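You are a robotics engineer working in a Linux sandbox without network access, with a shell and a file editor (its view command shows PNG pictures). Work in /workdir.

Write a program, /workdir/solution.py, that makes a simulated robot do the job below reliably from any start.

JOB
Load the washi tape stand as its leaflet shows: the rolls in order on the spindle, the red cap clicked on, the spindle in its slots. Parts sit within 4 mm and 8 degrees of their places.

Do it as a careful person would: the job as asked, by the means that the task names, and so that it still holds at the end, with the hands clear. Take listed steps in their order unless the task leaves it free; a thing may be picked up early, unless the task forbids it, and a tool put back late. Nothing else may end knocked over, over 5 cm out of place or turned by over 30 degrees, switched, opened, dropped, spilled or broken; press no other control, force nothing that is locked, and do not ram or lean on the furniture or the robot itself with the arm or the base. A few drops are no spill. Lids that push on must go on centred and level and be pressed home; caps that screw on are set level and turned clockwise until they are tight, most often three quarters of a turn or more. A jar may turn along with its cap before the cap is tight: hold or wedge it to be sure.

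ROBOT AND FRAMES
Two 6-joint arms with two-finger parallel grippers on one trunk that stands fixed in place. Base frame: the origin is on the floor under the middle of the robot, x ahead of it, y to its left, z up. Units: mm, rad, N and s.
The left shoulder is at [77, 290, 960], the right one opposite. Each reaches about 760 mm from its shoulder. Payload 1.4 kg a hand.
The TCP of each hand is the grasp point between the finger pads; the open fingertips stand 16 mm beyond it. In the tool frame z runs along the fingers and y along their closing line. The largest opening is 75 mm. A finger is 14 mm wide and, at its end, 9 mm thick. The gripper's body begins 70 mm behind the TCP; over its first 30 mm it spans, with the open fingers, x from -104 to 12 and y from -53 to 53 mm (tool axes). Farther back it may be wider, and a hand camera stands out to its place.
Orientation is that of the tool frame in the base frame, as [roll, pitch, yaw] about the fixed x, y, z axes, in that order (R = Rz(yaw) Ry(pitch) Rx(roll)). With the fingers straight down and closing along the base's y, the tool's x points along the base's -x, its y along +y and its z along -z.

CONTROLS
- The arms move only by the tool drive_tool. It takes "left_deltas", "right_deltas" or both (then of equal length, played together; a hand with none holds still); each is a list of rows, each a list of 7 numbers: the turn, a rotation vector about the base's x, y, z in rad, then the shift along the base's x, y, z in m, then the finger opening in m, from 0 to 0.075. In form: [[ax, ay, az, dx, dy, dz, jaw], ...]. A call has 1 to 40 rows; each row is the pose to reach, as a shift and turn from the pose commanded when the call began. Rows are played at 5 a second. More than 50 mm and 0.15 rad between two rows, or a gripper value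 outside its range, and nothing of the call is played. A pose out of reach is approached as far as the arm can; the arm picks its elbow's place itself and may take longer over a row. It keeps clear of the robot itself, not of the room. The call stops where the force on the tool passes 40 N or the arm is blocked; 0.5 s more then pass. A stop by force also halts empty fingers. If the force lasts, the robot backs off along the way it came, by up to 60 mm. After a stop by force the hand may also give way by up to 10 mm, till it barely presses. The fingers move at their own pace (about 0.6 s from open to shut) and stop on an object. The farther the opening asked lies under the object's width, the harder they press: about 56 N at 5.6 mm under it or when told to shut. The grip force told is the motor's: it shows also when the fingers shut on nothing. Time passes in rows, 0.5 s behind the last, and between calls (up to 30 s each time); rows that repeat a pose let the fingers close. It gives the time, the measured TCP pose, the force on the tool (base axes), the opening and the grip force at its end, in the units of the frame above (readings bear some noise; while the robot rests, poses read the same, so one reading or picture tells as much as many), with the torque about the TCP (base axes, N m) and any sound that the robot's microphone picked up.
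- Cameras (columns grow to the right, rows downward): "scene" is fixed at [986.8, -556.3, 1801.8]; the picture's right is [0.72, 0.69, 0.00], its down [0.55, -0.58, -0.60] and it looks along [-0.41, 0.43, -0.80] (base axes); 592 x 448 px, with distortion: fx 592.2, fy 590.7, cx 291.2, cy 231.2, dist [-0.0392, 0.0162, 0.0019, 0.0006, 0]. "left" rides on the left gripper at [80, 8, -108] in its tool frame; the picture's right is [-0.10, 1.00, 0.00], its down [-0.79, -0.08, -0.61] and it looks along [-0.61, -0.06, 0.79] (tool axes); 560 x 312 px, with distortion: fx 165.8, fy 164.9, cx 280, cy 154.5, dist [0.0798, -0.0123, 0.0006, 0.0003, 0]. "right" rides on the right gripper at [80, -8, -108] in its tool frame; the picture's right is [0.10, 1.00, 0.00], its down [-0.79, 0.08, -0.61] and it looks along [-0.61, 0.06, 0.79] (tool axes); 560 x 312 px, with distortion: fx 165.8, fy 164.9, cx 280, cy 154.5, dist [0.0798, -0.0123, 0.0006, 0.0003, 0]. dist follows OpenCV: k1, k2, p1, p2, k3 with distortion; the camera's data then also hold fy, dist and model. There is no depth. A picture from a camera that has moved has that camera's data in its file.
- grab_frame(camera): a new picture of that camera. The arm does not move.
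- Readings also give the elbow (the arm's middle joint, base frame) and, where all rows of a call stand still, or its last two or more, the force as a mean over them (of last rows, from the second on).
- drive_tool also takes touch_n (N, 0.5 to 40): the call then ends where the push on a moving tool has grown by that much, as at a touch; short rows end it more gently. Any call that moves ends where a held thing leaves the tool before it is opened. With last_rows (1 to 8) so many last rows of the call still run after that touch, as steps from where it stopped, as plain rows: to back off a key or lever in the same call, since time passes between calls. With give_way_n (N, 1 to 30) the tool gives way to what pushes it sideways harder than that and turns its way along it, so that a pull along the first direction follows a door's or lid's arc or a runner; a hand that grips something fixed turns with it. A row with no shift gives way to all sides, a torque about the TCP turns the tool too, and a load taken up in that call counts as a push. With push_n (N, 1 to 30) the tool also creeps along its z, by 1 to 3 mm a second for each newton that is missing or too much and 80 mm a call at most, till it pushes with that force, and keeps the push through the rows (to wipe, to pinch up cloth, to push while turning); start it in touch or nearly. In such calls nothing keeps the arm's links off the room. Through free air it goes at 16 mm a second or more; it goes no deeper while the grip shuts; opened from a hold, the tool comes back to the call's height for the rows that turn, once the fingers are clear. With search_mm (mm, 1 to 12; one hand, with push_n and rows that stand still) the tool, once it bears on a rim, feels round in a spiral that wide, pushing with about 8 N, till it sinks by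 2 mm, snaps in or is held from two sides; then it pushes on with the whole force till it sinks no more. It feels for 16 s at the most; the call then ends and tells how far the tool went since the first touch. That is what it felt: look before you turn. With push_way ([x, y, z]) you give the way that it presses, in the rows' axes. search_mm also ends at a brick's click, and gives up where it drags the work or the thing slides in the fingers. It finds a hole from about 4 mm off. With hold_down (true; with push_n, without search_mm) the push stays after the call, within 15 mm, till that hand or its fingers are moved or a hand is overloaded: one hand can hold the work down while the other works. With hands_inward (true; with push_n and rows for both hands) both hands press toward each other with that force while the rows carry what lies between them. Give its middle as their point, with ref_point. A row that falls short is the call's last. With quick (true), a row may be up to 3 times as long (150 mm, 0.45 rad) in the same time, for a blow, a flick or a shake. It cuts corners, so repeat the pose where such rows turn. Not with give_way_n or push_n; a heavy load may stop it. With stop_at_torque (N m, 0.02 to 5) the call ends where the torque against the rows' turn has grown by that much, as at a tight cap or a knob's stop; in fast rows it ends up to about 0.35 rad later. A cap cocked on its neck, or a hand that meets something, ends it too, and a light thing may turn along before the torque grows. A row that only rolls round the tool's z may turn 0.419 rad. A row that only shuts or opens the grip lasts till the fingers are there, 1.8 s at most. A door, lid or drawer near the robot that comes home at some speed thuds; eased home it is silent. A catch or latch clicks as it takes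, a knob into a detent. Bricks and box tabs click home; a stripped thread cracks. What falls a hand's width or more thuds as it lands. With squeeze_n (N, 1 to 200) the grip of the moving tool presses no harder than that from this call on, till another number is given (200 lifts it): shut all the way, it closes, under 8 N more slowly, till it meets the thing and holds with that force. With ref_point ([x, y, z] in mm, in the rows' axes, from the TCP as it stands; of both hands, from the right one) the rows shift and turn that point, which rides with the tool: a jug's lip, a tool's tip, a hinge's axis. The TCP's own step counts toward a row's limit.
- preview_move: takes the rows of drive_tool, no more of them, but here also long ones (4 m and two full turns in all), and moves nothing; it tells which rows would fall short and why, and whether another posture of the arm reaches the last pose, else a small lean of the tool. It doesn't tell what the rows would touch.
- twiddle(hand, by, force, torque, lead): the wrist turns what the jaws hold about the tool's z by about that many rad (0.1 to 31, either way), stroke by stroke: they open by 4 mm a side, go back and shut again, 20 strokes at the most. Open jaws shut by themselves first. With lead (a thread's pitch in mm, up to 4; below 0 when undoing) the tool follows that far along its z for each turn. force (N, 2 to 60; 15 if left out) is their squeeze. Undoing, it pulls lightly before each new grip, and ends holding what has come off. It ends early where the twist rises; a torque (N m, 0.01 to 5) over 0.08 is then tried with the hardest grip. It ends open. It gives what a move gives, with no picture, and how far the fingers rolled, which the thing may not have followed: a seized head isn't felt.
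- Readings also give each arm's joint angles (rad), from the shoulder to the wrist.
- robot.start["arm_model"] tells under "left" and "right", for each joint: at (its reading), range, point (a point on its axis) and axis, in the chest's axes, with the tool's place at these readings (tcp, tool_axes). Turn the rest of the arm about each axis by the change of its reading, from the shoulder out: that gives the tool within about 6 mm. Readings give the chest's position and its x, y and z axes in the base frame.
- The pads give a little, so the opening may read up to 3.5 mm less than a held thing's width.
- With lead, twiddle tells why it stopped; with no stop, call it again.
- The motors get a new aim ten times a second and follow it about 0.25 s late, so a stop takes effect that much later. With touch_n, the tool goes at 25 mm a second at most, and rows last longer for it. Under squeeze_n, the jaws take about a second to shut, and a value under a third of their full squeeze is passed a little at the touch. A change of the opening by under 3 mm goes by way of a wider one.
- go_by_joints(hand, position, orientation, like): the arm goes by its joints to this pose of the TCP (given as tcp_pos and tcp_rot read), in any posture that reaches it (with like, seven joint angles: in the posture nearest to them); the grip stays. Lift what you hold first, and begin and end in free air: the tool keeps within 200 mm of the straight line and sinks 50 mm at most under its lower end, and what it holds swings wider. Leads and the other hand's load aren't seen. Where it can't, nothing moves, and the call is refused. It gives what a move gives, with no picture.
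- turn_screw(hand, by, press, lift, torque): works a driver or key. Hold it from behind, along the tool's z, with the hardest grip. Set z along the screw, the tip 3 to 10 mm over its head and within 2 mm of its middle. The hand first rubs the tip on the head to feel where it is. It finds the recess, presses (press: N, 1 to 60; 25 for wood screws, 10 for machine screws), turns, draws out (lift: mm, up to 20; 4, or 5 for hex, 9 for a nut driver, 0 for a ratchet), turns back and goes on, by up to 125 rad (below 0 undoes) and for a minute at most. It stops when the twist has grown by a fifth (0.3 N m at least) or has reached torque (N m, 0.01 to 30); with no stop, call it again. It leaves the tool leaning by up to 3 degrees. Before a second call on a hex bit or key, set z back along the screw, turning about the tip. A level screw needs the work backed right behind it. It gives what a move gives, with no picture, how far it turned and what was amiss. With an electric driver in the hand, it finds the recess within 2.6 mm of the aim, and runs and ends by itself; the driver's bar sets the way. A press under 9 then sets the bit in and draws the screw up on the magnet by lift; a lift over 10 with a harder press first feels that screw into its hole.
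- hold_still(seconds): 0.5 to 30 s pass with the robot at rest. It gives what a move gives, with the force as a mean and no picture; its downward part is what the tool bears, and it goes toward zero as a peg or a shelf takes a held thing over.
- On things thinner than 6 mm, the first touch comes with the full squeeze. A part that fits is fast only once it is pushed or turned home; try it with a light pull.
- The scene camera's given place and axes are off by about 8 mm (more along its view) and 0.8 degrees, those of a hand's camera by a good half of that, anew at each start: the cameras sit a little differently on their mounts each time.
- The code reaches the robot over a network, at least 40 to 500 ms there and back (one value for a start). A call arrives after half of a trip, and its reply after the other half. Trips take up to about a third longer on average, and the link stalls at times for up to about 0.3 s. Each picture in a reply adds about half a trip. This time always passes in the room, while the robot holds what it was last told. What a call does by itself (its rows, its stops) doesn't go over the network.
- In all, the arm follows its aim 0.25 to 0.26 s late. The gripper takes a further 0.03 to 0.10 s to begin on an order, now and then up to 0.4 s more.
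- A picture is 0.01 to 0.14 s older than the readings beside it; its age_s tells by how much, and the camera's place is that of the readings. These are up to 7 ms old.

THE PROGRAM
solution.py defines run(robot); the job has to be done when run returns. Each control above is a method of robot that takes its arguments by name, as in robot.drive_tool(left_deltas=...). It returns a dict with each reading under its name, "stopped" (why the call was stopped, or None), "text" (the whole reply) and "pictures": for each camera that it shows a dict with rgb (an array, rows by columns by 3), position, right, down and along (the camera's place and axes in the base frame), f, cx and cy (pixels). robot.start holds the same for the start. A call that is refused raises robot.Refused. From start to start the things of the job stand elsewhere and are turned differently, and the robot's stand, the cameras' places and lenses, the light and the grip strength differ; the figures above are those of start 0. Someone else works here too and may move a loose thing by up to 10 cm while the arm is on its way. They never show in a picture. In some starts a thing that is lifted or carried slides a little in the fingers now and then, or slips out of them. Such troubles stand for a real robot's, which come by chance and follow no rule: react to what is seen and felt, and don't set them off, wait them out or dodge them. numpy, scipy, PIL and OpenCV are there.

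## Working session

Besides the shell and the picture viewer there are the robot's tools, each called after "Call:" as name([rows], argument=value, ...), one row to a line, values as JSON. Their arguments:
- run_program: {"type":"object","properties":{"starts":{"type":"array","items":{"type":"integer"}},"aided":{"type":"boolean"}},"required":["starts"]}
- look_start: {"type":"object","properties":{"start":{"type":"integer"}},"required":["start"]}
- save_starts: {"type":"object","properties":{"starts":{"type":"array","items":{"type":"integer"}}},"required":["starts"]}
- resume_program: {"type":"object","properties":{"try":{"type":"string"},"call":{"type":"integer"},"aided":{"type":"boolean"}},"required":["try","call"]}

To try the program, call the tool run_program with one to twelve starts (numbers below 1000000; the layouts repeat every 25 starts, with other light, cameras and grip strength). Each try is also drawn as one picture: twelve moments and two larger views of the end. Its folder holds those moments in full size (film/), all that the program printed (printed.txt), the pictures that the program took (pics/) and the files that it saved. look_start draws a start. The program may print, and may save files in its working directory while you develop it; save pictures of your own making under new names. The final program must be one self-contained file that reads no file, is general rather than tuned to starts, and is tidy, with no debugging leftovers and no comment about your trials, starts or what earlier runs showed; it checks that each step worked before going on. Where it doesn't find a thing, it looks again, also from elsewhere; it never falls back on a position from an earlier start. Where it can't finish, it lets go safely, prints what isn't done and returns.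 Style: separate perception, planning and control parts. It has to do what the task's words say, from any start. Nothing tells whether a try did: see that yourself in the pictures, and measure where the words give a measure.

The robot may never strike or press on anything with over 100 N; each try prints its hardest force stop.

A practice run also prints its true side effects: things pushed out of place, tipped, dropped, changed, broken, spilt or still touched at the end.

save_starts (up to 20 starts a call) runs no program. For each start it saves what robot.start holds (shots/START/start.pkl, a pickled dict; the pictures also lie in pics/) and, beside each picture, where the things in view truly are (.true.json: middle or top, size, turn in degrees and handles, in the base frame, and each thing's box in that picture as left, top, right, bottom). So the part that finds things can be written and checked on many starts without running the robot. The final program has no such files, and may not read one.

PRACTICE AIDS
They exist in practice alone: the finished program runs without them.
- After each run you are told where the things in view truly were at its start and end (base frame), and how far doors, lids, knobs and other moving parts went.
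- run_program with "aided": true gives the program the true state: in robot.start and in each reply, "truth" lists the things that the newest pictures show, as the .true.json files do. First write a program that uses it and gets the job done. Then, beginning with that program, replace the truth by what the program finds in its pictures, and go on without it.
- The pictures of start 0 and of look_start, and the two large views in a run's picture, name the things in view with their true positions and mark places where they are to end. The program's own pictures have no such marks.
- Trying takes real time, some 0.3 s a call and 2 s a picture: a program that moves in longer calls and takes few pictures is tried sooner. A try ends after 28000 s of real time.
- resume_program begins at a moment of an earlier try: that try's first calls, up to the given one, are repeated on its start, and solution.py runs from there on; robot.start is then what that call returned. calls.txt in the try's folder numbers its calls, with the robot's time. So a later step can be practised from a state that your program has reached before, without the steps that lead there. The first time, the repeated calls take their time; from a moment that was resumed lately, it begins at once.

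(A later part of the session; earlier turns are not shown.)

```bash
cd /workdir && cat src/00_geometry.py src/10_models.py
```

```text
"""Load the washi tape stand: four rolls and the cap on the spindle, the spindle in the slots.

Parts of this file: geometry, perception, planning, control, the job.
Lengths are in mm and angles in rad. A pose is a 4 x 4 matrix; a twist is a shift
followed by a rotation vector, both in the axes of the pose that it changes.
"""
import contextlib
import copy
import itertools

import cv2
import numpy as np
from scipy.spatial import ConvexHull
from scipy.spatial.transform import Rotation

# ======================================================================================
# Geometry
# ======================================================================================

X, Y, UP = np.eye(3)
TABLE_Z = 730.0
DEG = np.pi / 180


def unit(v):
    return v / np.maximum(np.linalg.norm(v, axis=-1, keepdims=True), 1e-12)


def skew(v):
    return np.array([[0, -v[2], v[1]], [v[2], 0, -v[0]], [-v[1], v[0], 0]])


def turn(rotvec):
    return cv2.Rodrigues(np.array(rotvec, float))[0]


def turns(axis, angles):
    """A stack of rotations about one axis."""
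    cross, angles = skew(axis), np.asarray(angles, float)[..., None, None]
    return np.eye(3) + np.sin(angles) * cross + (1 - np.cos(angles)) * cross @ cross


def rotvec_of(rotation):
    flat = Rotation.from_matrix(rotation.reshape(-1, 3, 3)).as_rotvec()
    return flat.reshape(rotation.shape[:-1])


def rigid(position=(0, 0, 0), rotation=np.eye(3)):
    stack = np.broadcast_shapes(np.shape(position)[:-1], np.shape(rotation)[:-2])
    pose = np.zeros(stack + (4, 4))
    pose[..., :3, :3], pose[..., :3, 3], pose[..., 3, 3] = rotation, position, 1
    return pose


def inverse(pose):
    back = pose[..., :3, :3].swapaxes(-1, -2)
    return rigid(-(back @ pose[..., :3, 3:])[..., 0], back)


def carry(pose, points):
    """A point, or a list of points, moved by a pose or by each of a stack of poses."""
    points = np.asarray(points, float)
    origin = pose[..., :3, 3] if points.ndim == 1 else pose[..., None, :3, 3]
    return points @ pose[..., :3, :3].swapaxes(-1, -2) + origin


def nudge(pose, twist):
    return pose @ rigid(twist[:3], turn(twist[3:]))


def twist_between(a, b):
    step = inverse(a) @ b
    return np.r_[step[:3, 3], rotvec_of(step[:3, :3])]


def adjoint(pose):
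    rotation = pose[:3, :3]
    return np.block([[rotation, skew(pose[:3, 3]) @ rotation], [np.zeros((3, 3)), rotation]])


def shifted(pose, shift):
    return rigid(pose[..., :3, 3] + shift, pose[..., :3, :3])


def on_table(x, y, yaw=0.0):
    return rigid((x, y, TABLE_Z), turn(yaw * UP))


def swing(a, b):
    """The smallest rotation that takes direction a to direction b."""
    axis = np.cross(a, b)
    if np.linalg.norm(axis) < 1e-9:
        axis = 1e-9 * np.cross(a, np.eye(3)[np.abs(a).argmin()])
    return turn(unit(axis) * np.arctan2(np.linalg.norm(axis), a @ b))


def angle_between(a, b):
    return np.arccos(np.clip(unit(a) @ unit(b), -1, 1))


def box_corners(xs, ys, zs):
    return np.array(list(itertools.product(xs, ys, zs)), float)


def ring(radius, z, count):
    angles = np.arange(count) * 2 * np.pi / count
    return np.column_stack([radius * np.cos(angles), radius * np.sin(angles), np.full(count, z)])


class Convex:
    """The convex hull of some corners."""

    def __init__(self, corners):
        self.corners = np.array(corners, float)
        self.hull = ConvexHull(self.corners)
        planes = self.hull.equations
        self.planes = planes[np.unique(planes.round(4), axis=0, return_index=True)[1]]

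    def crossing(self, origin, rays):
        """How far along each ray it enters and leaves; it misses where that is out of order."""
        slope = self.planes[:, :3] @ rays.T
        slope[np.abs(slope) < 1e-9] = 1e-9
        reach = -(self.planes[:, :3] @ origin + self.planes[:, 3])[:, None] / slope
        return (np.where(slope < 0, reach, 0).max(axis=0),
                np.where(slope > 0, reach, np.inf).min(axis=0))

    def distance(self, points):
        """A lower bound of each point's distance; negative inside."""
        return (points @ self.planes[:, :3].T + self.planes[:, 3]).max(axis=-1)

    def skin(self, spacing):
        """Points that cover the surface."""
        points = []
        for triangle in self.corners[self.hull.simplices]:
            n = int(np.ceil(np.linalg.norm(triangle - triangle[[1, 2, 0]], axis=1).max() / spacing))
            shares = [(i, j, n - i - j) for i in range(n + 1) for j in range(n + 1 - i)]
            points.append(np.array(shares) @ triangle / n)
        points = np.vstack([self.corners] + points)
        keep = np.unique((points / (0.8 * spacing)).round(), axis=0, return_index=True)[1]
        return points[np.union1d(keep, np.arange(len(self.corners)))]


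class Shape:
    """Convex pieces, each with an optional cut-out, and the edges that can form an outline."""

    def __init__(self, pieces, lines=(), barrels=(), hollow=False):
        self.pieces = pieces
        self.barrels = barrels
        self.hollow = hollow
        self.corners = np.vstack([solid.corners for solid, _ in pieces])
        self.middle = (self.corners.min(axis=0) + self.corners.max(axis=0)) / 2
        self.radius = np.linalg.norm(self.corners - self.middle, axis=1).max()
        self.lines = [self._sample(line) for line in lines]

    @staticmethod
    def _sample(line, spacing=2.5):
        """Points along a polyline, and the piece of line that each stands for."""
        points, steps = [], []
        for a, b in zip(line[:-1], line[1:]):
            n = max(1, round(np.linalg.norm(b - a) / spacing))
            points.append(a + (np.arange(n)[:, None] + 0.5) / n * (b - a))
            steps.append(np.tile((b - a) / n, (n, 1)))
        return np.vstack(points), np.vstack(steps)

    def edges(self, eye):
        """The sampled edges, with the flanks of round parts as they are seen from eye."""
        samples = list(self.lines)
        for radius, low, high in self.barrels:
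            opening = np.arccos(min(1.0, radius / max(np.hypot(eye[0], eye[1]), 1e-6)))
            for angle in np.arctan2(eye[1], eye[0]) + np.array([-opening, opening]):
                x, y = radius * np.cos(angle), radius * np.sin(angle)
                samples.append(self._sample(np.array([[x, y, low], [x, y, high]])))
        return np.vstack([s[0] for s in samples]), np.vstack([s[1] for s in samples])

    def trace(self, origin, rays):
        """The depth along each ray, and whether it meets the shape's own colour there."""
        depth = np.full(len(rays), np.inf)
        coloured = np.zeros(len(rays), bool)
        for solid, cut in self.pieces:
            near, far = solid.crossing(origin, rays)
            through = np.zeros(len(rays), bool)
            if cut is not None:
                cut_near, cut_far = cut.crossing(origin, rays)
                through = (cut_near <= near) & (near < cut_far)
                near = np.where(through, cut_far, near)
            first = (near < far) & (near < depth)
            depth[first] = near[first]
            coloured[first] = ~(through & self.hollow)[first]
        return depth, coloured

    def distance(self, points):
        return np.min([solid.distance(points) for solid, _ in self.pieces], axis=0)


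def closed(points):
    return np.vstack([points, points[:1]])


def turned_shape(steps, bore=None):
    """A round part about its z axis, from steps of (radius, low, high, chamfer at the top)."""
    pieces, lines, barrels = [], [], []
    cut = None
    if bore:
        top = steps[-1][2]
        cut = Convex(np.vstack([ring(bore, -1, 24), ring(bore, top + 1, 24)]))
        lines += [closed(ring(bore, z, 40)) for z in (0, top)]
    for radius, low, high, chamfer in steps:
        rims = [(radius, low), (radius, high - chamfer)]
        if chamfer:
            rims.append((radius - chamfer, high))
        pieces.append((Convex(np.vstack([ring(r, z, 24) for r, z in rims])), cut))
        lines += [closed(ring(r, z, 48)) for r, z in rims]
        barrels.append((radius, low, high - chamfer))
    return Shape(pieces, lines, barrels, hollow=bool(bore))


def solid_shape(*corner_sets):
    return Shape([(Convex(corners), None) for corners in corner_sets])


# ======================================================================================
# Models: the kit and the robot
# ======================================================================================

LEAFLET_ORDER = ("yellow", "teal", "pink", "blue")
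STACK = (*LEAFLET_ORDER, "cap")
ROLL_RADIUS = {"yellow": 23.75, "teal": 25.75, "pink": 22.85, "blue": 24.9}
ROLL_HEIGHT = {"yellow": 14.8, "teal": 24.8, "pink": 14.8, "blue": 19.7}
CORE_RADIUS = 17.15
JOURNAL_RADIUS, FLANGE_RADIUS, PEG_RADIUS = 14.0, 20.0, 6.8
FLANGE_TOP, BARREL_TOP, PEG_TOP = 17.0, 94.5, 107.0
CAP_FLANGE, CAP_HEIGHT = 4.0, 18.0
LOADED_LENGTH = BARREL_TOP + CAP_HEIGHT
END_PLAY = 2.6
SLOT_RADIUS, SLOT_CENTRE, STAND_TOP = 15.0, 46.0, 61.8


def stand_shape():
    """A base and two slotted uprights; the slots' axis is the x axis."""
    length, width, base = 57.6, 39.9, 14.0
    rim = np.array([(length, width), (-length, width), (-length, -width), (length, -width)])
    pieces = [(Convex(box_corners((-length, length), (-width, width), (0, base))), None)]
    lines = [closed(np.column_stack([rim, np.full(4, z)])) for z in (0, base)]
    lines += [np.array([(x, y, 0), (x, y, base)]) for x, y in rim]
    slot = [(SLOT_RADIUS * np.cos(a), SLOT_CENTRE - SLOT_RADIUS * np.sin(a))
            for a in np.linspace(0, np.pi, 13)]
    horn = [(32, base), (24, STAND_TOP), (19, STAND_TOP), (SLOT_RADIUS, 57)]
    face = horn + slot + [(-y, z) for y, z in horn[::-1]]
    notch = slot + [(y, STAND_TOP + 1) for y in (-SLOT_RADIUS, SLOT_RADIUS)]

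    def slab(profile, xs):
        return np.array([(x, y, z) for x in xs for y, z in profile], float)

    for side in (-1, 1):
        xs = (45.0 * side, 54.7 * side)
        pieces.append((Convex(slab(face, xs)), Convex(slab(notch, (44 * side, 56 * side)))))
        lines += [slab(face, [x]) for x in xs] + [slab([face[i]], xs) for i in (1, -2)]
    return Shape(pieces, lines)


SHAPES = {
    "stand": stand_shape(),
    "spindle": turned_shape([(JOURNAL_RADIUS, 0, 14, 0), (FLANGE_RADIUS, 14, FLANGE_TOP, 0),
                             (JOURNAL_RADIUS, FLANGE_TOP, BARREL_TOP, 2),
                             (PEG_RADIUS, BARREL_TOP, PEG_TOP, 1.7)]),
    "cap": turned_shape([(FLANGE_RADIUS, 0, CAP_FLANGE, 0),
                         (JOURNAL_RADIUS, CAP_FLANGE, CAP_HEIGHT, 0)]),
    **{name: turned_shape([(ROLL_RADIUS[name], 0, ROLL_HEIGHT[name], 0)], bore=CORE_RADIUS)
       for name in LEAFLET_ORDER},
}


def seat_height(name):
    """Where a part's underside belongs on the spindle."""
    if name == "cap":
        return BARREL_TOP
    return FLANGE_TOP + sum(ROLL_HEIGHT[n] + 0.2 for n in LEAFLET_ORDER[:LEAFLET_ORDER.index(name)])


def on_side(height, sag):
    return rigid(height * UP, turn((np.pi / 2 + sag * DEG) * Y))


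def upside_down(name):
    """The pose of a roll or the cap that is turned over where it stands."""
    return rigid(2 * SHAPES[name].middle[2] * UP, turn(np.pi * X))


# The two ways round that the spindle can lie in the stand.
SLOT_POSES = [rigid(rotation=turn(heading * UP))
              @ shifted(on_side(SLOT_CENTRE - SLOT_RADIUS + JOURNAL_RADIUS, 0), -LOADED_LENGTH / 2 * X)
              for heading in (0, np.pi)]

# How each part can rest on the table, the usual way first, and at how many headings to try it.
RESTS = {
    "stand": [(np.eye(4), np.arange(0, 180, 20))],
    "spindle": [(np.eye(4), [0]), (on_side(21.3, 4.5), np.arange(0, 360, 20))],
    "cap": [(np.eye(4), [0]), (upside_down("cap"), [0]), (on_side(19.7, 23), np.arange(0, 360, 30))],
    **{name: [(np.eye(4), [0]), (on_side(ROLL_RADIUS[name], 0), np.arange(0, 180, 20))]
       for name in LEAFLET_ORDER},
}

HANDS = ("left", "right")
FULL_OPENING = 75.0
PAD = np.array([1.0, 0.0, 10.0])
FINGERTIP = np.array([0.0, 0.0, 16.0])
FINGER_SECTIONS = np.array([
    # z, x from, x to, y inside, y outside
    [16, -5.1, 5.3, 0.0, 2.5],
    [9, -11.0, 6.4, -0.2, 3.1],
    [0, -18.8, 6.2, -0.1, 4.7],
    [-15, -32.4, 7.4, 0.8, 6.8],
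    [-35, -50.1, 7.1, 2.0, 15.6],
    [-52, -72.2, 7.5, 3.6, 22.2],
])


def other_hand(hand):
    return HANDS[1 - HANDS.index(hand)]


def finger_sections(side, opening):
    return [box_corners((x0, x1), side * (opening / 2 + np.array([y0, y1])), (z,))
            for z, x0, x1, y0, y1 in FINGER_SECTIONS]


def finger_shape(side, opening):
    sections = finger_sections(side, opening)
    pieces = [(Convex(np.vstack(pair)), None) for pair in zip(sections, sections[1:])]
    ridges = [np.array([section[i] for section in sections[:5]]) for i in range(4)]
    return Shape(pieces, ridges + [closed(sections[0][[0, 1, 3, 2]])])


def finger_bulk(side, opening):
    """What a finger can touch with: its blade, its tip and its carriage."""
    sections = finger_sections(side, opening)
    ys = side * (opening / 2 + np.array([0, 9, 22]))
    return [np.vstack(sections[:4] + [box_corners((-7, 7), ys[:2], (16, -15))]),
            np.vstack(sections[3:]), box_corners((-92, 8), ys[::2], (-54, -68))]


PALM = box_corners((-104, 12), (-53, 53), (-64, -100))
WRIST = np.vstack([ring(36, z, 10) for z in (-100, -200)]) + (-44, 0, 0)
CAMERA_HOUSING = box_corners((-13, 13), (-13, 13), (-24, 1))
CAMERA_ROD = box_corners((-10, 80), (-12, 12), (-112, -130))
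LINK_RADIUS = 48.0


def limb(a, b, radius):
    """Corners of a prism round a link from a to b."""
    along = unit(b - a)
    rim = ring(radius, 0, 6) @ swing(UP, along).T
    return np.vstack([rim + a - 0.7 * radius * along, rim + b + 0.7 * radius * along])


def pose_from_reading(reply, hand):
    rotation = Rotation.from_euler("xyz", reply[hand + "_tcp_rot"]).as_matrix()
    return rigid(reply[hand + "_tcp_pos"], rotation)


class Chain:
    """The kinematics of one arm, from the robot's arm model. Works on stacks of postures.

    The elbow is kept bent: near the straight arm the tool can't be steered finely."""

    LEAST_ELBOW_BEND = 0.46

    def __init__(self, start, hand):
        model = start["arm_model"][hand]
        chest = rigid(start["chest position"], np.array(start["chest axes"]).T)
        limits = np.array(model["range"])
        moving = limits[:, 1] > limits[:, 0]
        self.hand, self.moving = hand, moving
        self.low, self.high = limits[moving].T
        self.low[2] = self.LEAST_ELBOW_BEND
        self.rest = np.array(model["at"])[moving]
        self.points = carry(chest, np.array(model["point"])[moving])
        self.axes = unit(np.array(model["axis"])[moving] @ chest[:3, :3].T)
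        axes = Rotation.from_matrix(np.array(model["tool_axes"]).T).as_matrix()
        self.rest_tool = chest @ rigid(model["tcp"], axes)
        self.base = self.points[0]

    def layout(self, joints):
        """The tool's pose, and a point on each joint's axis with that axis."""
        change = np.asarray(joints) - self.rest
        motion = np.tile(np.eye(4), change.shape[:-1] + (1, 1))
        points, axes = [], []
        for i, (point, axis) in enumerate(zip(self.points, self.axes)):
            points.append(carry(motion, point))
            axes.append(motion[..., :3, :3] @ axis)
            rotation = turns(axis, change[..., i])
            motion = motion @ rigid(point - rotation @ point, rotation)
        return motion @ self.rest_tool, np.stack(points, axis=-2), np.stack(axes, axis=-2)

    def tool(self, joints):
        return self.layout(joints)[0]

    def tool_and_jacobian(self, joints):
        """The tool's pose, and its shift and turn in base axes for each joint's turn."""
        tool, points, axes = self.layout(joints)
        shifts = np.cross(axes, tool[..., None, :3, 3] - points)
        return tool, np.concatenate([shifts, axes], axis=-1).swapaxes(-1, -2)

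    def read(self, reply):
        """The posture that the readings of a reply tell."""
        angles = np.array(reply[self.hand + "_joint angles"])[self.moving]
        return self.solve(pose_from_reading(reply, self.hand), angles)[0]

    def facing(self, positions):
        """An elbow-up posture, hand down, that faces each position."""
        sight, rest = positions - self.base, self.points[3] - self.base
        heading = np.arctan2(sight[..., 1], sight[..., 0]) - np.arctan2(rest[1], rest[0])
        joints = np.tile([0, 0.6, 1.5, 0.6, np.pi / 2, 0], heading.shape + (1,))
        joints[..., 0] = self.rest[0] + heading * self.axes[0, 2]
        return joints

    def solve(self, poses, seed=None, margin=0.0):
        """The postures that come nearest to these poses, and whether they reach them."""
        if seed is None:
            seed = self.facing(poses[..., :3, 3] - 150 * poses[..., :3, 2])
        joints = np.array(np.broadcast_to(seed, poses.shape[:-2] + (6,)))
        scale = np.array([1, 1, 1, 200, 200, 200])
        for _ in range(24):
            tool, jacobian = self.tool_and_jacobian(joints)
            twist = rotvec_of(poses[..., :3, :3] @ tool[..., :3, :3].swapaxes(-1, -2))
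            miss = np.concatenate([poses[..., :3, 3] - tool[..., :3, 3], twist], axis=-1) * scale
            size = np.linalg.norm(miss, axis=-1)
            if size.max() < 0.005:
                break
            jacobian = jacobian * scale[:, None]
            across = jacobian.swapaxes(-1, -2)
            damping = (1 + 20 * size)[..., None, None] * np.eye(6)
            step = np.linalg.solve(across @ jacobian + damping, across @ miss[..., None])[..., 0]
            step /= np.maximum(1, np.abs(step).max(axis=-1, keepdims=True) / 0.5)
            joints = np.clip(joints + step, self.low + margin, self.high - margin)
        return joints, size < 0.2
```

```bash
cd /workdir && cat src/30_tracker.py
```

```text
# ======================================================================================
# Perception: where everything is
# ======================================================================================

def spread(shift, tilt, spin=None):
    """A twist's covariance from the standard deviations of its shift and of its turn (degrees)."""
    turning = np.array([tilt, tilt, tilt if spin is None else spin]) * DEG
    return np.diag(np.r_[np.broadcast_to(shift, 3), turning] ** 2)


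def spread_on_table(pose, shift, yaw):
    """The covariance of a thing that rests on the table at about this pose."""
    to_own_axes = adjoint(rigid(rotation=pose[:3, :3].T))
    return to_own_axes @ spread((shift, shift, 0.3), 0.3, yaw) @ to_own_axes.T


def settled(name, pose, rest):
    """The pose in this way of resting on the table that lies nearest to a measured one."""
    heading = (pose[:3, :3] @ rest[:3, :3].T)[:2, 0]
    result = on_table(0, 0, np.arctan2(heading[1], heading[0])) @ rest
    gap = carry(pose, SHAPES[name].middle) - carry(result, SHAPES[name].middle)
    return shifted(result, gap * (1, 1, 0))


class Tracker:
    """A Kalman filter over a tree of frames: the tools, the cameras and the parts.

    The state of a tool is the error of its arm's joint readings. That of any other
    frame is its pose in the frame that it rides on."""

    JOINT_ERROR = np.array([0.02, 0.03, 0.03, 0.04, 0.04, 0.04])
    JOINT_DRIFT = np.array([0.003, 0.004, 0.004, 0.006, 0.006, 0.006])

    def __init__(self, start, chains):
        self.chains = chains
        frames = [*HANDS, *(hand + " camera" for hand in HANDS), "scene camera", *SHAPES]
        self.slots = {name: slice(6 * i, 6 * i + 6) for i, name in enumerate(frames)}
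        self.covariance = np.zeros((6 * len(frames), 6 * len(frames)))
        self.parent = {name: None for name in SHAPES}
        self.local = {name: np.eye(4) for name in SHAPES}
        self.lost = set(SHAPES)
        self.joints, self.errors, self.openings, self.given_mounts = {}, {}, {}, {}
        for hand in HANDS:
            tool = pose_from_reading(start, hand)
            self.joints[hand] = chains[hand].read(start)
            self.errors[hand] = np.zeros(6)
            self.openings[hand] = start[hand + "_gripper_width"]
            self.loosen(hand, np.diag(self.JOINT_ERROR ** 2))
            self.given_mounts[hand] = inverse(tool) @ Picture(start["pictures"][hand]).given_pose
            self.put(hand + " camera", hand, self.given_mounts[hand], spread(5, 0.5))
        self.put("scene camera", None, Picture(start["pictures"]["scene"]).given_pose,
                 spread((12, 12, 20), 1.2))

    def snapshot(self):
        return copy.deepcopy((self.covariance, self.parent, self.local, self.lost, self.errors))

    def restore(self, snapshot):
        self.covariance, self.parent, self.local, self.lost, self.errors = copy.deepcopy(snapshot)

    # ---- the tree of frames

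    def put(self, name, parent, local, covariance):
        """Start a frame anew."""
        slot = self.slots[name]
        self.parent[name], self.local[name] = parent, local
        self.lost.discard(name)
        self.covariance[slot, :] = self.covariance[:, slot] = 0
        self.covariance[slot, slot] = covariance

    def loosen(self, name, covariance):
        self.covariance[self.slots[name], self.slots[name]] += covariance

    def detach(self, name, covariance):
        """Leave a part where it is now, riding on nothing."""
        self.put(name, None, self.pose(name), covariance)

    def unsettle_rolls(self, name):
        """Allow for the play that the rolls have on a spindle which is lifted or lies."""
        play = 3 if self.parent["cap"] == name or self.is_upright(name) else 15
        for roll in set(self.group(name)[1:]).intersection(LEAFLET_ORDER):
            self.put(roll, name, rigid((seat_height(roll) + END_PLAY / 2) * UP),
                     spread((1.5, 1.5, play), 2))

    def lose(self, name):
        """Note that a part is gone from its place, with whatever rides on it."""
        self.detach(name, spread(0, 0))
        self.lost.add(name)

    def parts(self):
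        """The parts whose places are known."""
        return [name for name in SHAPES if self.lost.isdisjoint(self.lineage(name))]

    def lineage(self, name):
        """A part and the frames that it rides on, directly or not."""
        return [] if name is None else [name] + self.lineage(self.parent.get(name))

    def group(self, name):
        """A part and the parts that ride on it."""
        return [name] + [part for part in STACK if self.parent[part] == name]

    def holder(self, name):
        """The hand that a part rides on, if any."""
        return next((frame for frame in self.lineage(name) if frame in HANDS), None)

    def load(self, hand):
        """The part that a hand holds, if any."""
        return next((name for name in SHAPES if self.parent[name] == hand), None)

    def is_upright(self, name):
        return angle_between(self.pose(name)[:3, 2], UP) < 12 * DEG

    def true_joints(self, hand):
        return self.joints[hand] + self.errors[hand]

    def _locate(self, name):
        """A frame's pose in the base frame, and how its twist follows from the state."""
        slope = np.zeros((6, len(self.covariance)))
        if name is None:
            return np.eye(4), slope
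        if name in HANDS:
            pose, jacobian = self.chains[name].tool_and_jacobian(self.true_joints(name))
            slope[:, self.slots[name]] = adjoint(rigid(rotation=pose[:3, :3].T)) @ jacobian
            return pose, slope
        pose, slope = self._locate(self.parent[name])
        slope = adjoint(inverse(self.local[name])) @ slope
        slope[:, self.slots[name]] += np.eye(6)
        return pose @ self.local[name], slope

    def _relate(self, name, frame):
        (pose, slope), (origin, origin_slope) = self._locate(name), self._locate(frame)
        relative = inverse(origin) @ pose
        return relative, slope - adjoint(inverse(relative)) @ origin_slope

    def pose(self, name, frame=None):
        return self._relate(name, frame)[0]

    def doubt(self, name, frame=None):
        """The covariance of a frame's pose as seen from another."""
        slope = self._relate(name, frame)[1]
        return slope @ self.covariance @ slope.T

    # ---- readings

    def take_readings(self, reply):
        for hand in HANDS:
            joints = self.chains[hand].read(reply)
            way = np.abs(joints - self.joints[hand]).max()
            self.loosen(hand, np.diag(self.JOINT_DRIFT ** 2) * min(1.5, way / 0.5))
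            self.joints[hand], self.openings[hand] = joints, reply[hand + "_gripper_width"]

    def measure(self, name, frame, pose, information, gradient=np.zeros(6)):
        """Take in a measurement of one frame's pose in another."""
        total = np.zeros(len(self.covariance))
        for _ in range(3):
            expected, slope = self._relate(name, frame)
            miss = twist_between(expected, pose) + slope @ total
            across = self.covariance @ slope.T
            gain = across @ np.linalg.inv(np.eye(6) + information @ slope @ across)
            step = gain @ (gradient + information @ miss) - total
            total += step
            for hand in HANDS:
                self.errors[hand] = self.errors[hand] + step[self.slots[hand]]
            for other in self.local:
                self.local[other] = nudge(self.local[other], step[self.slots[other]])
        self.covariance -= gain @ information @ across.T
        self.covariance = (self.covariance + self.covariance.T) / 2

    # ---- pictures

    def robot_solids(self, camera):
        """The arms as (shape, frame) pairs, without the housing of the camera that looks."""
        solids = []
        for hand in HANDS:
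            points = self.chains[hand].layout(self.true_joints(hand))[1]
            solids += [(finger_shape(side, self.openings[hand]), hand) for side in (-1, 1)]
            solids += [(solid_shape(finger_bulk(side, self.openings[hand])[-1]), hand)
                       for side in (-1, 1)]
            solids += [(solid_shape(PALM), hand), (solid_shape(WRIST), hand)]
            if camera != hand + " camera":
                solids += [(solid_shape(CAMERA_ROD), hand),
                           (solid_shape(CAMERA_HOUSING), hand + " camera")]
                solids += [(solid_shape(limb(points[i], points[i + 1], LINK_RADIUS)), None)
                           for i in range(4)]
        return solids

    def calibrate_mount(self, hand, picture):
        """Find how a hand's camera truly sits, from the fingers in its picture."""
        camera = hand + " camera"
        fingers = [finger_shape(side, self.openings[hand]) for side in (-1, 1)]
        shape = Shape(fingers[0].pieces + fingers[1].pieces)
        shape.lines = fingers[0].lines + fingers[1].lines
        match = Match(picture, shape, Black(), self.pose(hand, camera), self.doubt(hand, camera), [])
        match.slide_by_edges()
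        match.refine()
        self.measure(hand, camera, match.pose, match.information, match.gradient)
        return match


class View:
    """One picture, tied to the tracker's frames."""

    def __init__(self, tracker, source, data):
        self.tracker, self.source, self.camera = tracker, source, source + " camera"
        self.picture = Picture(data)
        self.robot = tracker.robot_solids(self.camera)
        self.matches, self.seen = {}, set()

    def solids(self, leave_out=()):
        to_camera = inverse(self.tracker.pose(self.camera))
        parts = [(SHAPES[name], name) for name in self.tracker.parts() if name not in leave_out]
        frames = {frame for _, frame in self.robot + parts}
        poses = {frame: to_camera @ self.tracker.pose(frame) for frame in frames}
        return [(shape, poses[frame]) for shape, frame in self.robot + parts]

    def match(self, name):
        pose, doubt = self.tracker.pose(name, self.camera), self.tracker.doubt(name, self.camera)
        fitted = name == "cap" and self.tracker.parent[name] == "spindle"
        colour = CAP_AGAINST_ROLLS if fitted else COLOURS[name]
        return Match(self.picture, SHAPES[name], colour, pose, doubt, self.solids([name]))

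    def follow(self, names):
        """Update the parts that show where they are expected, the clearest first."""
        self.seen.difference_update(names)
        self.matches.update({name: self.match(name).fit() for name in names})
        changed = False
        for name in sorted(names, key=lambda n: -self.matches[n].quality * self.matches[n].in_view):
            match = self.matches[name]
            if changed and not (match.good() and self._agrees(name, match)):
                match = self.matches[name] = self.match(name).fit()
            if match.good() and self._agrees(name, match):
                self.tracker.measure(name, self.camera, match.pose, match.information,
                                     match.gradient)
                self.seen.add(name)
                changed = True

    def _agrees(self, name, match):
        miss = twist_between(self.tracker.pose(name, self.camera), match.pose)
        miss += np.linalg.solve(match.information + np.linalg.inv(spread(10, 5)), match.gradient)
        doubt = self.tracker.doubt(name, self.camera)
        return miss @ np.linalg.solve(np.eye(6) + match.information @ doubt,
                                      match.information @ miss) < 30

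    def missed(self, names):
        """Those of these parts that should show clearly but don't."""
        return [name for name in names if name not in self.seen and name in self.matches
                and self.matches[name].conspicuous()]

    def evidence(self, names):
        """How strongly the picture speaks for these parts being where they are put, or against it."""
        matches = [(self.matches[name], name in self.seen) for name in names]
        return sum(max(-0.2 * match.in_view, seen * match.quality * min(1, 0.4 + match.in_view) - 0.5)
                   for match, seen in matches)

    def follow_all(self):
        """Follow every part; allow for a part that slid in the fingers and an arm that strayed."""
        tracker, hand = self.tracker, self.source
        load = tracker.load(hand)
        if load:
            tracker.loosen(load, spread(1, 1))
        self.follow(tracker.parts())
        if load and not self.seen.intersection(tracker.group(load)):
            self._retry(load, spread(8, 12), tracker.group(load))
        still = [name for name in tracker.parts() if tracker.holder(name) is None]
        if hand in HANDS and len(self.missed(still)) > len(self.seen.intersection(still)):
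            self._retry(hand, np.diag(tracker.JOINT_ERROR ** 2) / 2, still, at_least=2)

    def _retry(self, frame, slack, names, at_least=1):
        """Follow some parts again with more doubt about a frame; keep that if it helps."""
        before, seen, matches = self.tracker.snapshot(), set(self.seen), dict(self.matches)
        self.tracker.loosen(frame, slack)
        self.follow(names)
        if len(self.seen) < len(seen) + at_least:
            self.tracker.restore(before)
            self.seen, self.matches = seen, matches

    def patches(self, name):
        """Rays to the patches of a part's colour that have about its size if on the table."""
        shape, camera = SHAPES[name], self.tracker.pose(self.camera)
        mask = (COLOURS[name].likeness(self.picture, WHOLE) > 0.45).astype(np.uint8)
        mask = cv2.morphologyEx(mask, cv2.MORPH_CLOSE, np.ones((3, 3), np.uint8))
        _, _, sizes, middles = cv2.connectedComponentsWithStats(mask)
        for area, middle in zip(sizes[1:, cv2.CC_STAT_AREA], middles[1:].round().astype(int)):
            sight = self.picture.rays[middle[1], middle[0]]
            ray = camera[:3, :3] @ sight
            if ray[2] > -0.15 or area < 12:
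                continue
            reach = (TABLE_Z + min(shape.middle[2], 35) - camera[2, 3]) / ray[2]
            place = camera[:3, 3] + reach * ray
            share = area / (np.pi * (shape.radius * self.picture.focal[0] / (reach * sight[2])) ** 2)
            if reach > 0 and 0.04 < share < 2.5 and 150 < place[0] < 900 and abs(place[1]) < 600:
                yield ray

    def sightings(self, name, rests):
        """Where a part with its riders may lie in one of these ways: qualities, poses and ways."""
        tracker, camera = self.tracker, self.tracker.pose(self.camera)
        members = tracker.group(name)
        lead = "teal" if "teal" in members else name
        shape, local, solids = SHAPES[lead], tracker.pose(lead, name), self.solids(members)
        riders = [(SHAPES[member], tracker.pose(member, lead)) for member in members if member != lead]
        for ray, (rest, headings) in itertools.product(self.patches(lead), rests):
            for heading in headings:
                pose = on_table(0, 0, heading * DEG) @ rest @ local
                middle = carry(pose, shape.middle) - camera[:3, 3]
                pose = shifted(pose, ray * middle[2] / ray[2] - middle)
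                doubt = spread_on_table(pose, 0.2 * shape.radius, 10) + spread(5, 4)
                seen = inverse(camera) @ pose
                match = Match(self.picture, shape, COLOURS[lead], seen, doubt,
                              solids + [(rider, seen @ place) for rider, place in riders])
                if match.in_view > 0.3 / len(members) and match.slide() > 0.2 and match.refine().good():
                    yield match.quality, camera @ match.pose @ inverse(local), rest


class Ground:
    """A map of the table that tells where things other than the kit stand, and how high they may be."""

    CELL, TALLEST = 10.0, 280.0
    ORIGIN = np.array([260.0, -700.0])
    SIZE = (80, 140)

    def __init__(self):
        cells = np.moveaxis(np.indices(self.SIZE), 0, -1) * self.CELL + self.ORIGIN
        self.points = np.dstack([cells, np.full(self.SIZE, TABLE_Z)])
        self.bare = np.zeros(self.SIZE, int)
        self.taken = np.zeros(self.SIZE, int)
        self.heights = np.zeros(self.SIZE)

    def add(self, view):
        """Mark the cells where a view shows bare table, and those where it shows something else."""
        picture, tracker = view.picture, view.tracker
        seen = carry(inverse(tracker.pose(view.camera)), self.points)
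        pixels = picture.project(seen)
        known = np.isfinite(picture.cover(view.solids(), (slice(0, picture.height),
                                                          slice(0, picture.width))))
        known = cv2.dilate(known.astype(np.uint8), np.ones((7, 7), np.uint8))
        clear = picture.contains(pixels, 2) & (seen[..., 2] > 0) & (sample(known, pixels) == 0)
        places = np.array([tracker.pose(name)[:3, 3] for name in tracker.parts()]).reshape(-1, 3)
        nearest = np.linalg.norm(self.points[:, :, None] - places, axis=-1).min(axis=-1, initial=1e3)
        if (clear & (nearest < 70)).sum() < 30:
            return
        light = cv2.GaussianBlur(np.log(picture.rgb.mean(axis=2) + 5), (0, 0), 0.8)
        rough = cv2.morphologyEx(light, cv2.MORPH_GRADIENT, np.ones((3, 3), np.uint8))
        light -= np.percentile(sample(light, pixels)[clear & (nearest < 70)], 70)
        other = (light > 0.22) | (light < -0.8) | (rough > 0.15)
        other = cv2.morphologyEx(other.astype(np.uint8), cv2.MORPH_CLOSE, np.ones((9, 9), np.uint8))
        other = sample(other, pixels) > 0
        self.bare += clear & ~other
        self.taken += clear & other
        unseen = (self.bare == 0) & (self.points[..., 0] > 450) & (nearest > 90)
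        blocked = ((self.taken >= np.maximum(self.bare, 1)) | unseen).astype(np.uint8)
        for operation in (cv2.MORPH_OPEN, cv2.MORPH_CLOSE):
            blocked = cv2.morphologyEx(blocked, operation, np.ones((3, 3), np.uint8))
        inside = self.CELL * cv2.distanceTransform(blocked, cv2.DIST_L2, 5)
        heights = blocked * np.minimum(15 + 2.2 * inside, self.TALLEST)
        self.heights = cv2.dilate(heights.astype(np.float32), np.ones((3, 3), np.uint8))

    def intrusion(self, points):
        """How deep each point may lie in a foreign thing."""
        cells = ((points[..., :2] - self.ORIGIN) / self.CELL).round().astype(int)
        mapped = np.all((cells >= 0) & (cells < self.SIZE), axis=-1)
        cells = np.clip(cells, 0, np.array(self.SIZE) - 1)
        heights = self.heights[cells[..., 0], cells[..., 1]] * mapped
        return np.maximum(0, TABLE_Z + heights - points[..., 2]) * (heights > 0)


class Guess:
    """A pose that a part may have in a frame. The less likely, the greater its handicap."""

    def __init__(self, parent, pose, doubt, handicap=0.0, view=None):
        self.parent, self.pose, self.doubt, self.handicap, self.view = parent, pose, doubt, handicap, view
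        self.evidence = self.quality = 0.0


class Senses:
    """Takes pictures and keeps the tracker and the map up to date."""

    def __init__(self, robot, chains):
        self.robot, self.tracker, self.ground = robot, Tracker(robot.start, chains), Ground()
        self.displaced = set()
        pictures = robot.start["pictures"]
        for hand in HANDS:
            self.tracker.calibrate_mount(hand, Picture(pictures[hand]))
        self.survey([View(self.tracker, source, pictures[source]) for source in ("scene", *HANDS)])

    def views(self, *sources):
        return [View(self.tracker, source, self.robot.grab_frame(camera=source)["pictures"][source])
                for source in sources]

    def look(self, *sources):
        """The parts that new pictures show in their places. Those seen elsewhere are displaced."""
        views = self.views(*sources)
        seen, gone = self._follow(views)
        self.displaced = set()
        for name in gone:
            before = self.tracker.pose(name)
            if self._find(name, views):
                seen.add(name)
                after = self.tracker.pose(name)
                if (name == "stand" or np.linalg.norm((after - before)[:3, 3]) > 8
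                        or angle_between(after[:3, 2], before[:3, 2]) > 20 * DEG):
                    self.displaced.add(name)
        return seen

    def survey(self, views=None):
        """Look with all cameras, search for whatever is gone from its place, and map the table."""
        tracker, views = self.tracker, views or self.views("scene", *HANDS)
        seen, gone = self._follow(views)
        for name in gone:
            tracker.lose(name)
        for name in filter(None, map(tracker.load, HANDS)):
            if name == "cap" or sum(view.evidence(tracker.group(name)) for view in views) < 0.15:
                self._choose(name, views, self._guesses_in_hand(name))
        for name in SHAPES:
            if name in tracker.lost and name == "spindle":
                self._find_spindle(views)
            elif name in tracker.lost:
                self._find(name, views)
        for view in views:
            self.ground.add(view)

    def _follow(self, views):
        """The parts that the views show in their places, and the loose ones that seem gone."""
        tracker = self.tracker
        for view in views:
            view.follow_all()
        seen = set().union(*(view.seen for view in views))
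        loose = [name for name in tracker.parts() if tracker.parent[name] is None]
        return seen, [name for name in loose if not seen.intersection(tracker.group(name))
                      and any(view.missed(tracker.group(name)) for view in views)]

    def _try(self, name, views, guess):
        """Put a part where it is guessed to be, and note what the views say to that."""
        tracker, group = self.tracker, self.tracker.group(name)
        tracker.put(name, guess.parent, guess.pose, guess.doubt)
        tracker.unsettle_rolls(name)
        for view in sorted(views, key=lambda view: view is not guess.view):
            view.follow(group)
        guess.evidence = sum(view.evidence(group) for view in views) - guess.handicap
        guess.quality = max(view.evidence(group) for view in views)

    def _choose(self, name, views, *batches):
        """Put a part at the guess that the views bear out best; tells whether they bear out any.
        A sure guess spares the later batches, but the cap looks much the same any way up."""
        before, tried = self.tracker.snapshot(), []
        for batch in batches:
            for guess in list(batch):
                self._try(name, views, guess)
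                self.tracker.restore(before)
                if guess.quality > 0.15 and guess.evidence > -0.1:
                    tried.append(guess)
            if name != "cap" and any(guess.quality > 0.3 for guess in tried):
                break
        if tried:
            self._try(name, views, max(tried, key=lambda guess: guess.evidence))
        return bool(tried)

    def _guesses_on_table(self, name, views, rests, usual):
        """From the best sightings: the part flat on the table, or else propped up by something."""
        sightings = [(*sighting, view) for view in views for sighting in view.sightings(name, rests)]
        for _, pose, rest, view in sorted(sightings, key=lambda s: -s[0])[:2 if usual else 14]:
            flat = settled(name, pose, rest)
            yield Guess(None, flat, spread_on_table(flat, 20, 10), 0 if usual else 0.05, view)
            if not usual:
                yield Guess(None, pose, spread(12, 10), 0.25, view)

    def _guesses_on_spindle(self, name):
        """The next part in the order may have fallen onto the spindle, to its seat or not."""
        if "spindle" in self.tracker.parts() and (*STACK, None)[len(self.tracker.group("spindle")) - 1] == name:
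            for height in np.arange(seat_height(name), PEG_TOP + 6, 12):
                yield Guess("spindle", rigid(height * UP), spread(4, 8), 0.1)

    def _guesses_in_hand(self, name):
        """A held part may have slid along its axis or swung between the pads."""
        hand = self.tracker.parent[name]
        held = self.tracker.pose(name, hand)
        slides = carry(inverse(held), PAD)[2] - np.arange(8, 2 * SHAPES[name].middle[2], 16)
        angles = range(-175, 176, 25) if name == "cap" else range(-75, 76, 25)
        for slide, angle in itertools.product(slides, angles):
            swung = rigid(PAD, turn(angle * DEG * Y)) @ rigid(-PAD)
            yield Guess(hand, swung @ held @ rigid(slide * UP), spread(6, 10), abs(angle) / 1000)

    def _find(self, name, views):
        """Search the views for a part that no hand holds. Tells whether it was found."""
        tracker = self.tracker
        unusual = itertools.chain(self._guesses_on_table(name, views, RESTS[name], False),
                                  self._guesses_on_spindle(name))
        usual = [self._guesses_on_table(name, [view], RESTS[name][:1], True) for view in views]
        found = self._choose(name, views, *usual, unusual)
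        if found and tracker.parent[name] and (
                name == "cap" or tracker.pose(name, "spindle")[2, 3] > seat_height(name) + 5):
            tracker.detach(name, spread(3, 3))
        return found

    def _find_spindle(self, views):
        """Search for the spindle with ever fewer parts on it: they may have come off as it fell."""
        tracker, intact = self.tracker, self.tracker.snapshot()
        while not self._find("spindle", views):
            if len(tracker.group("spindle")) == 1:
                tracker.restore(intact)
                return
            tracker.lose(tracker.group("spindle")[-1])
        for name in tracker.group("spindle")[:0:-1]:
            before, place = tracker.snapshot(), tracker.pose(name)[:3, 3]
            if (any(name in view.seen for view in views) or not self._find(name, views)
                    or np.linalg.norm(tracker.pose(name)[:3, 3] - place) < 30):
                tracker.restore(before)
                return
```

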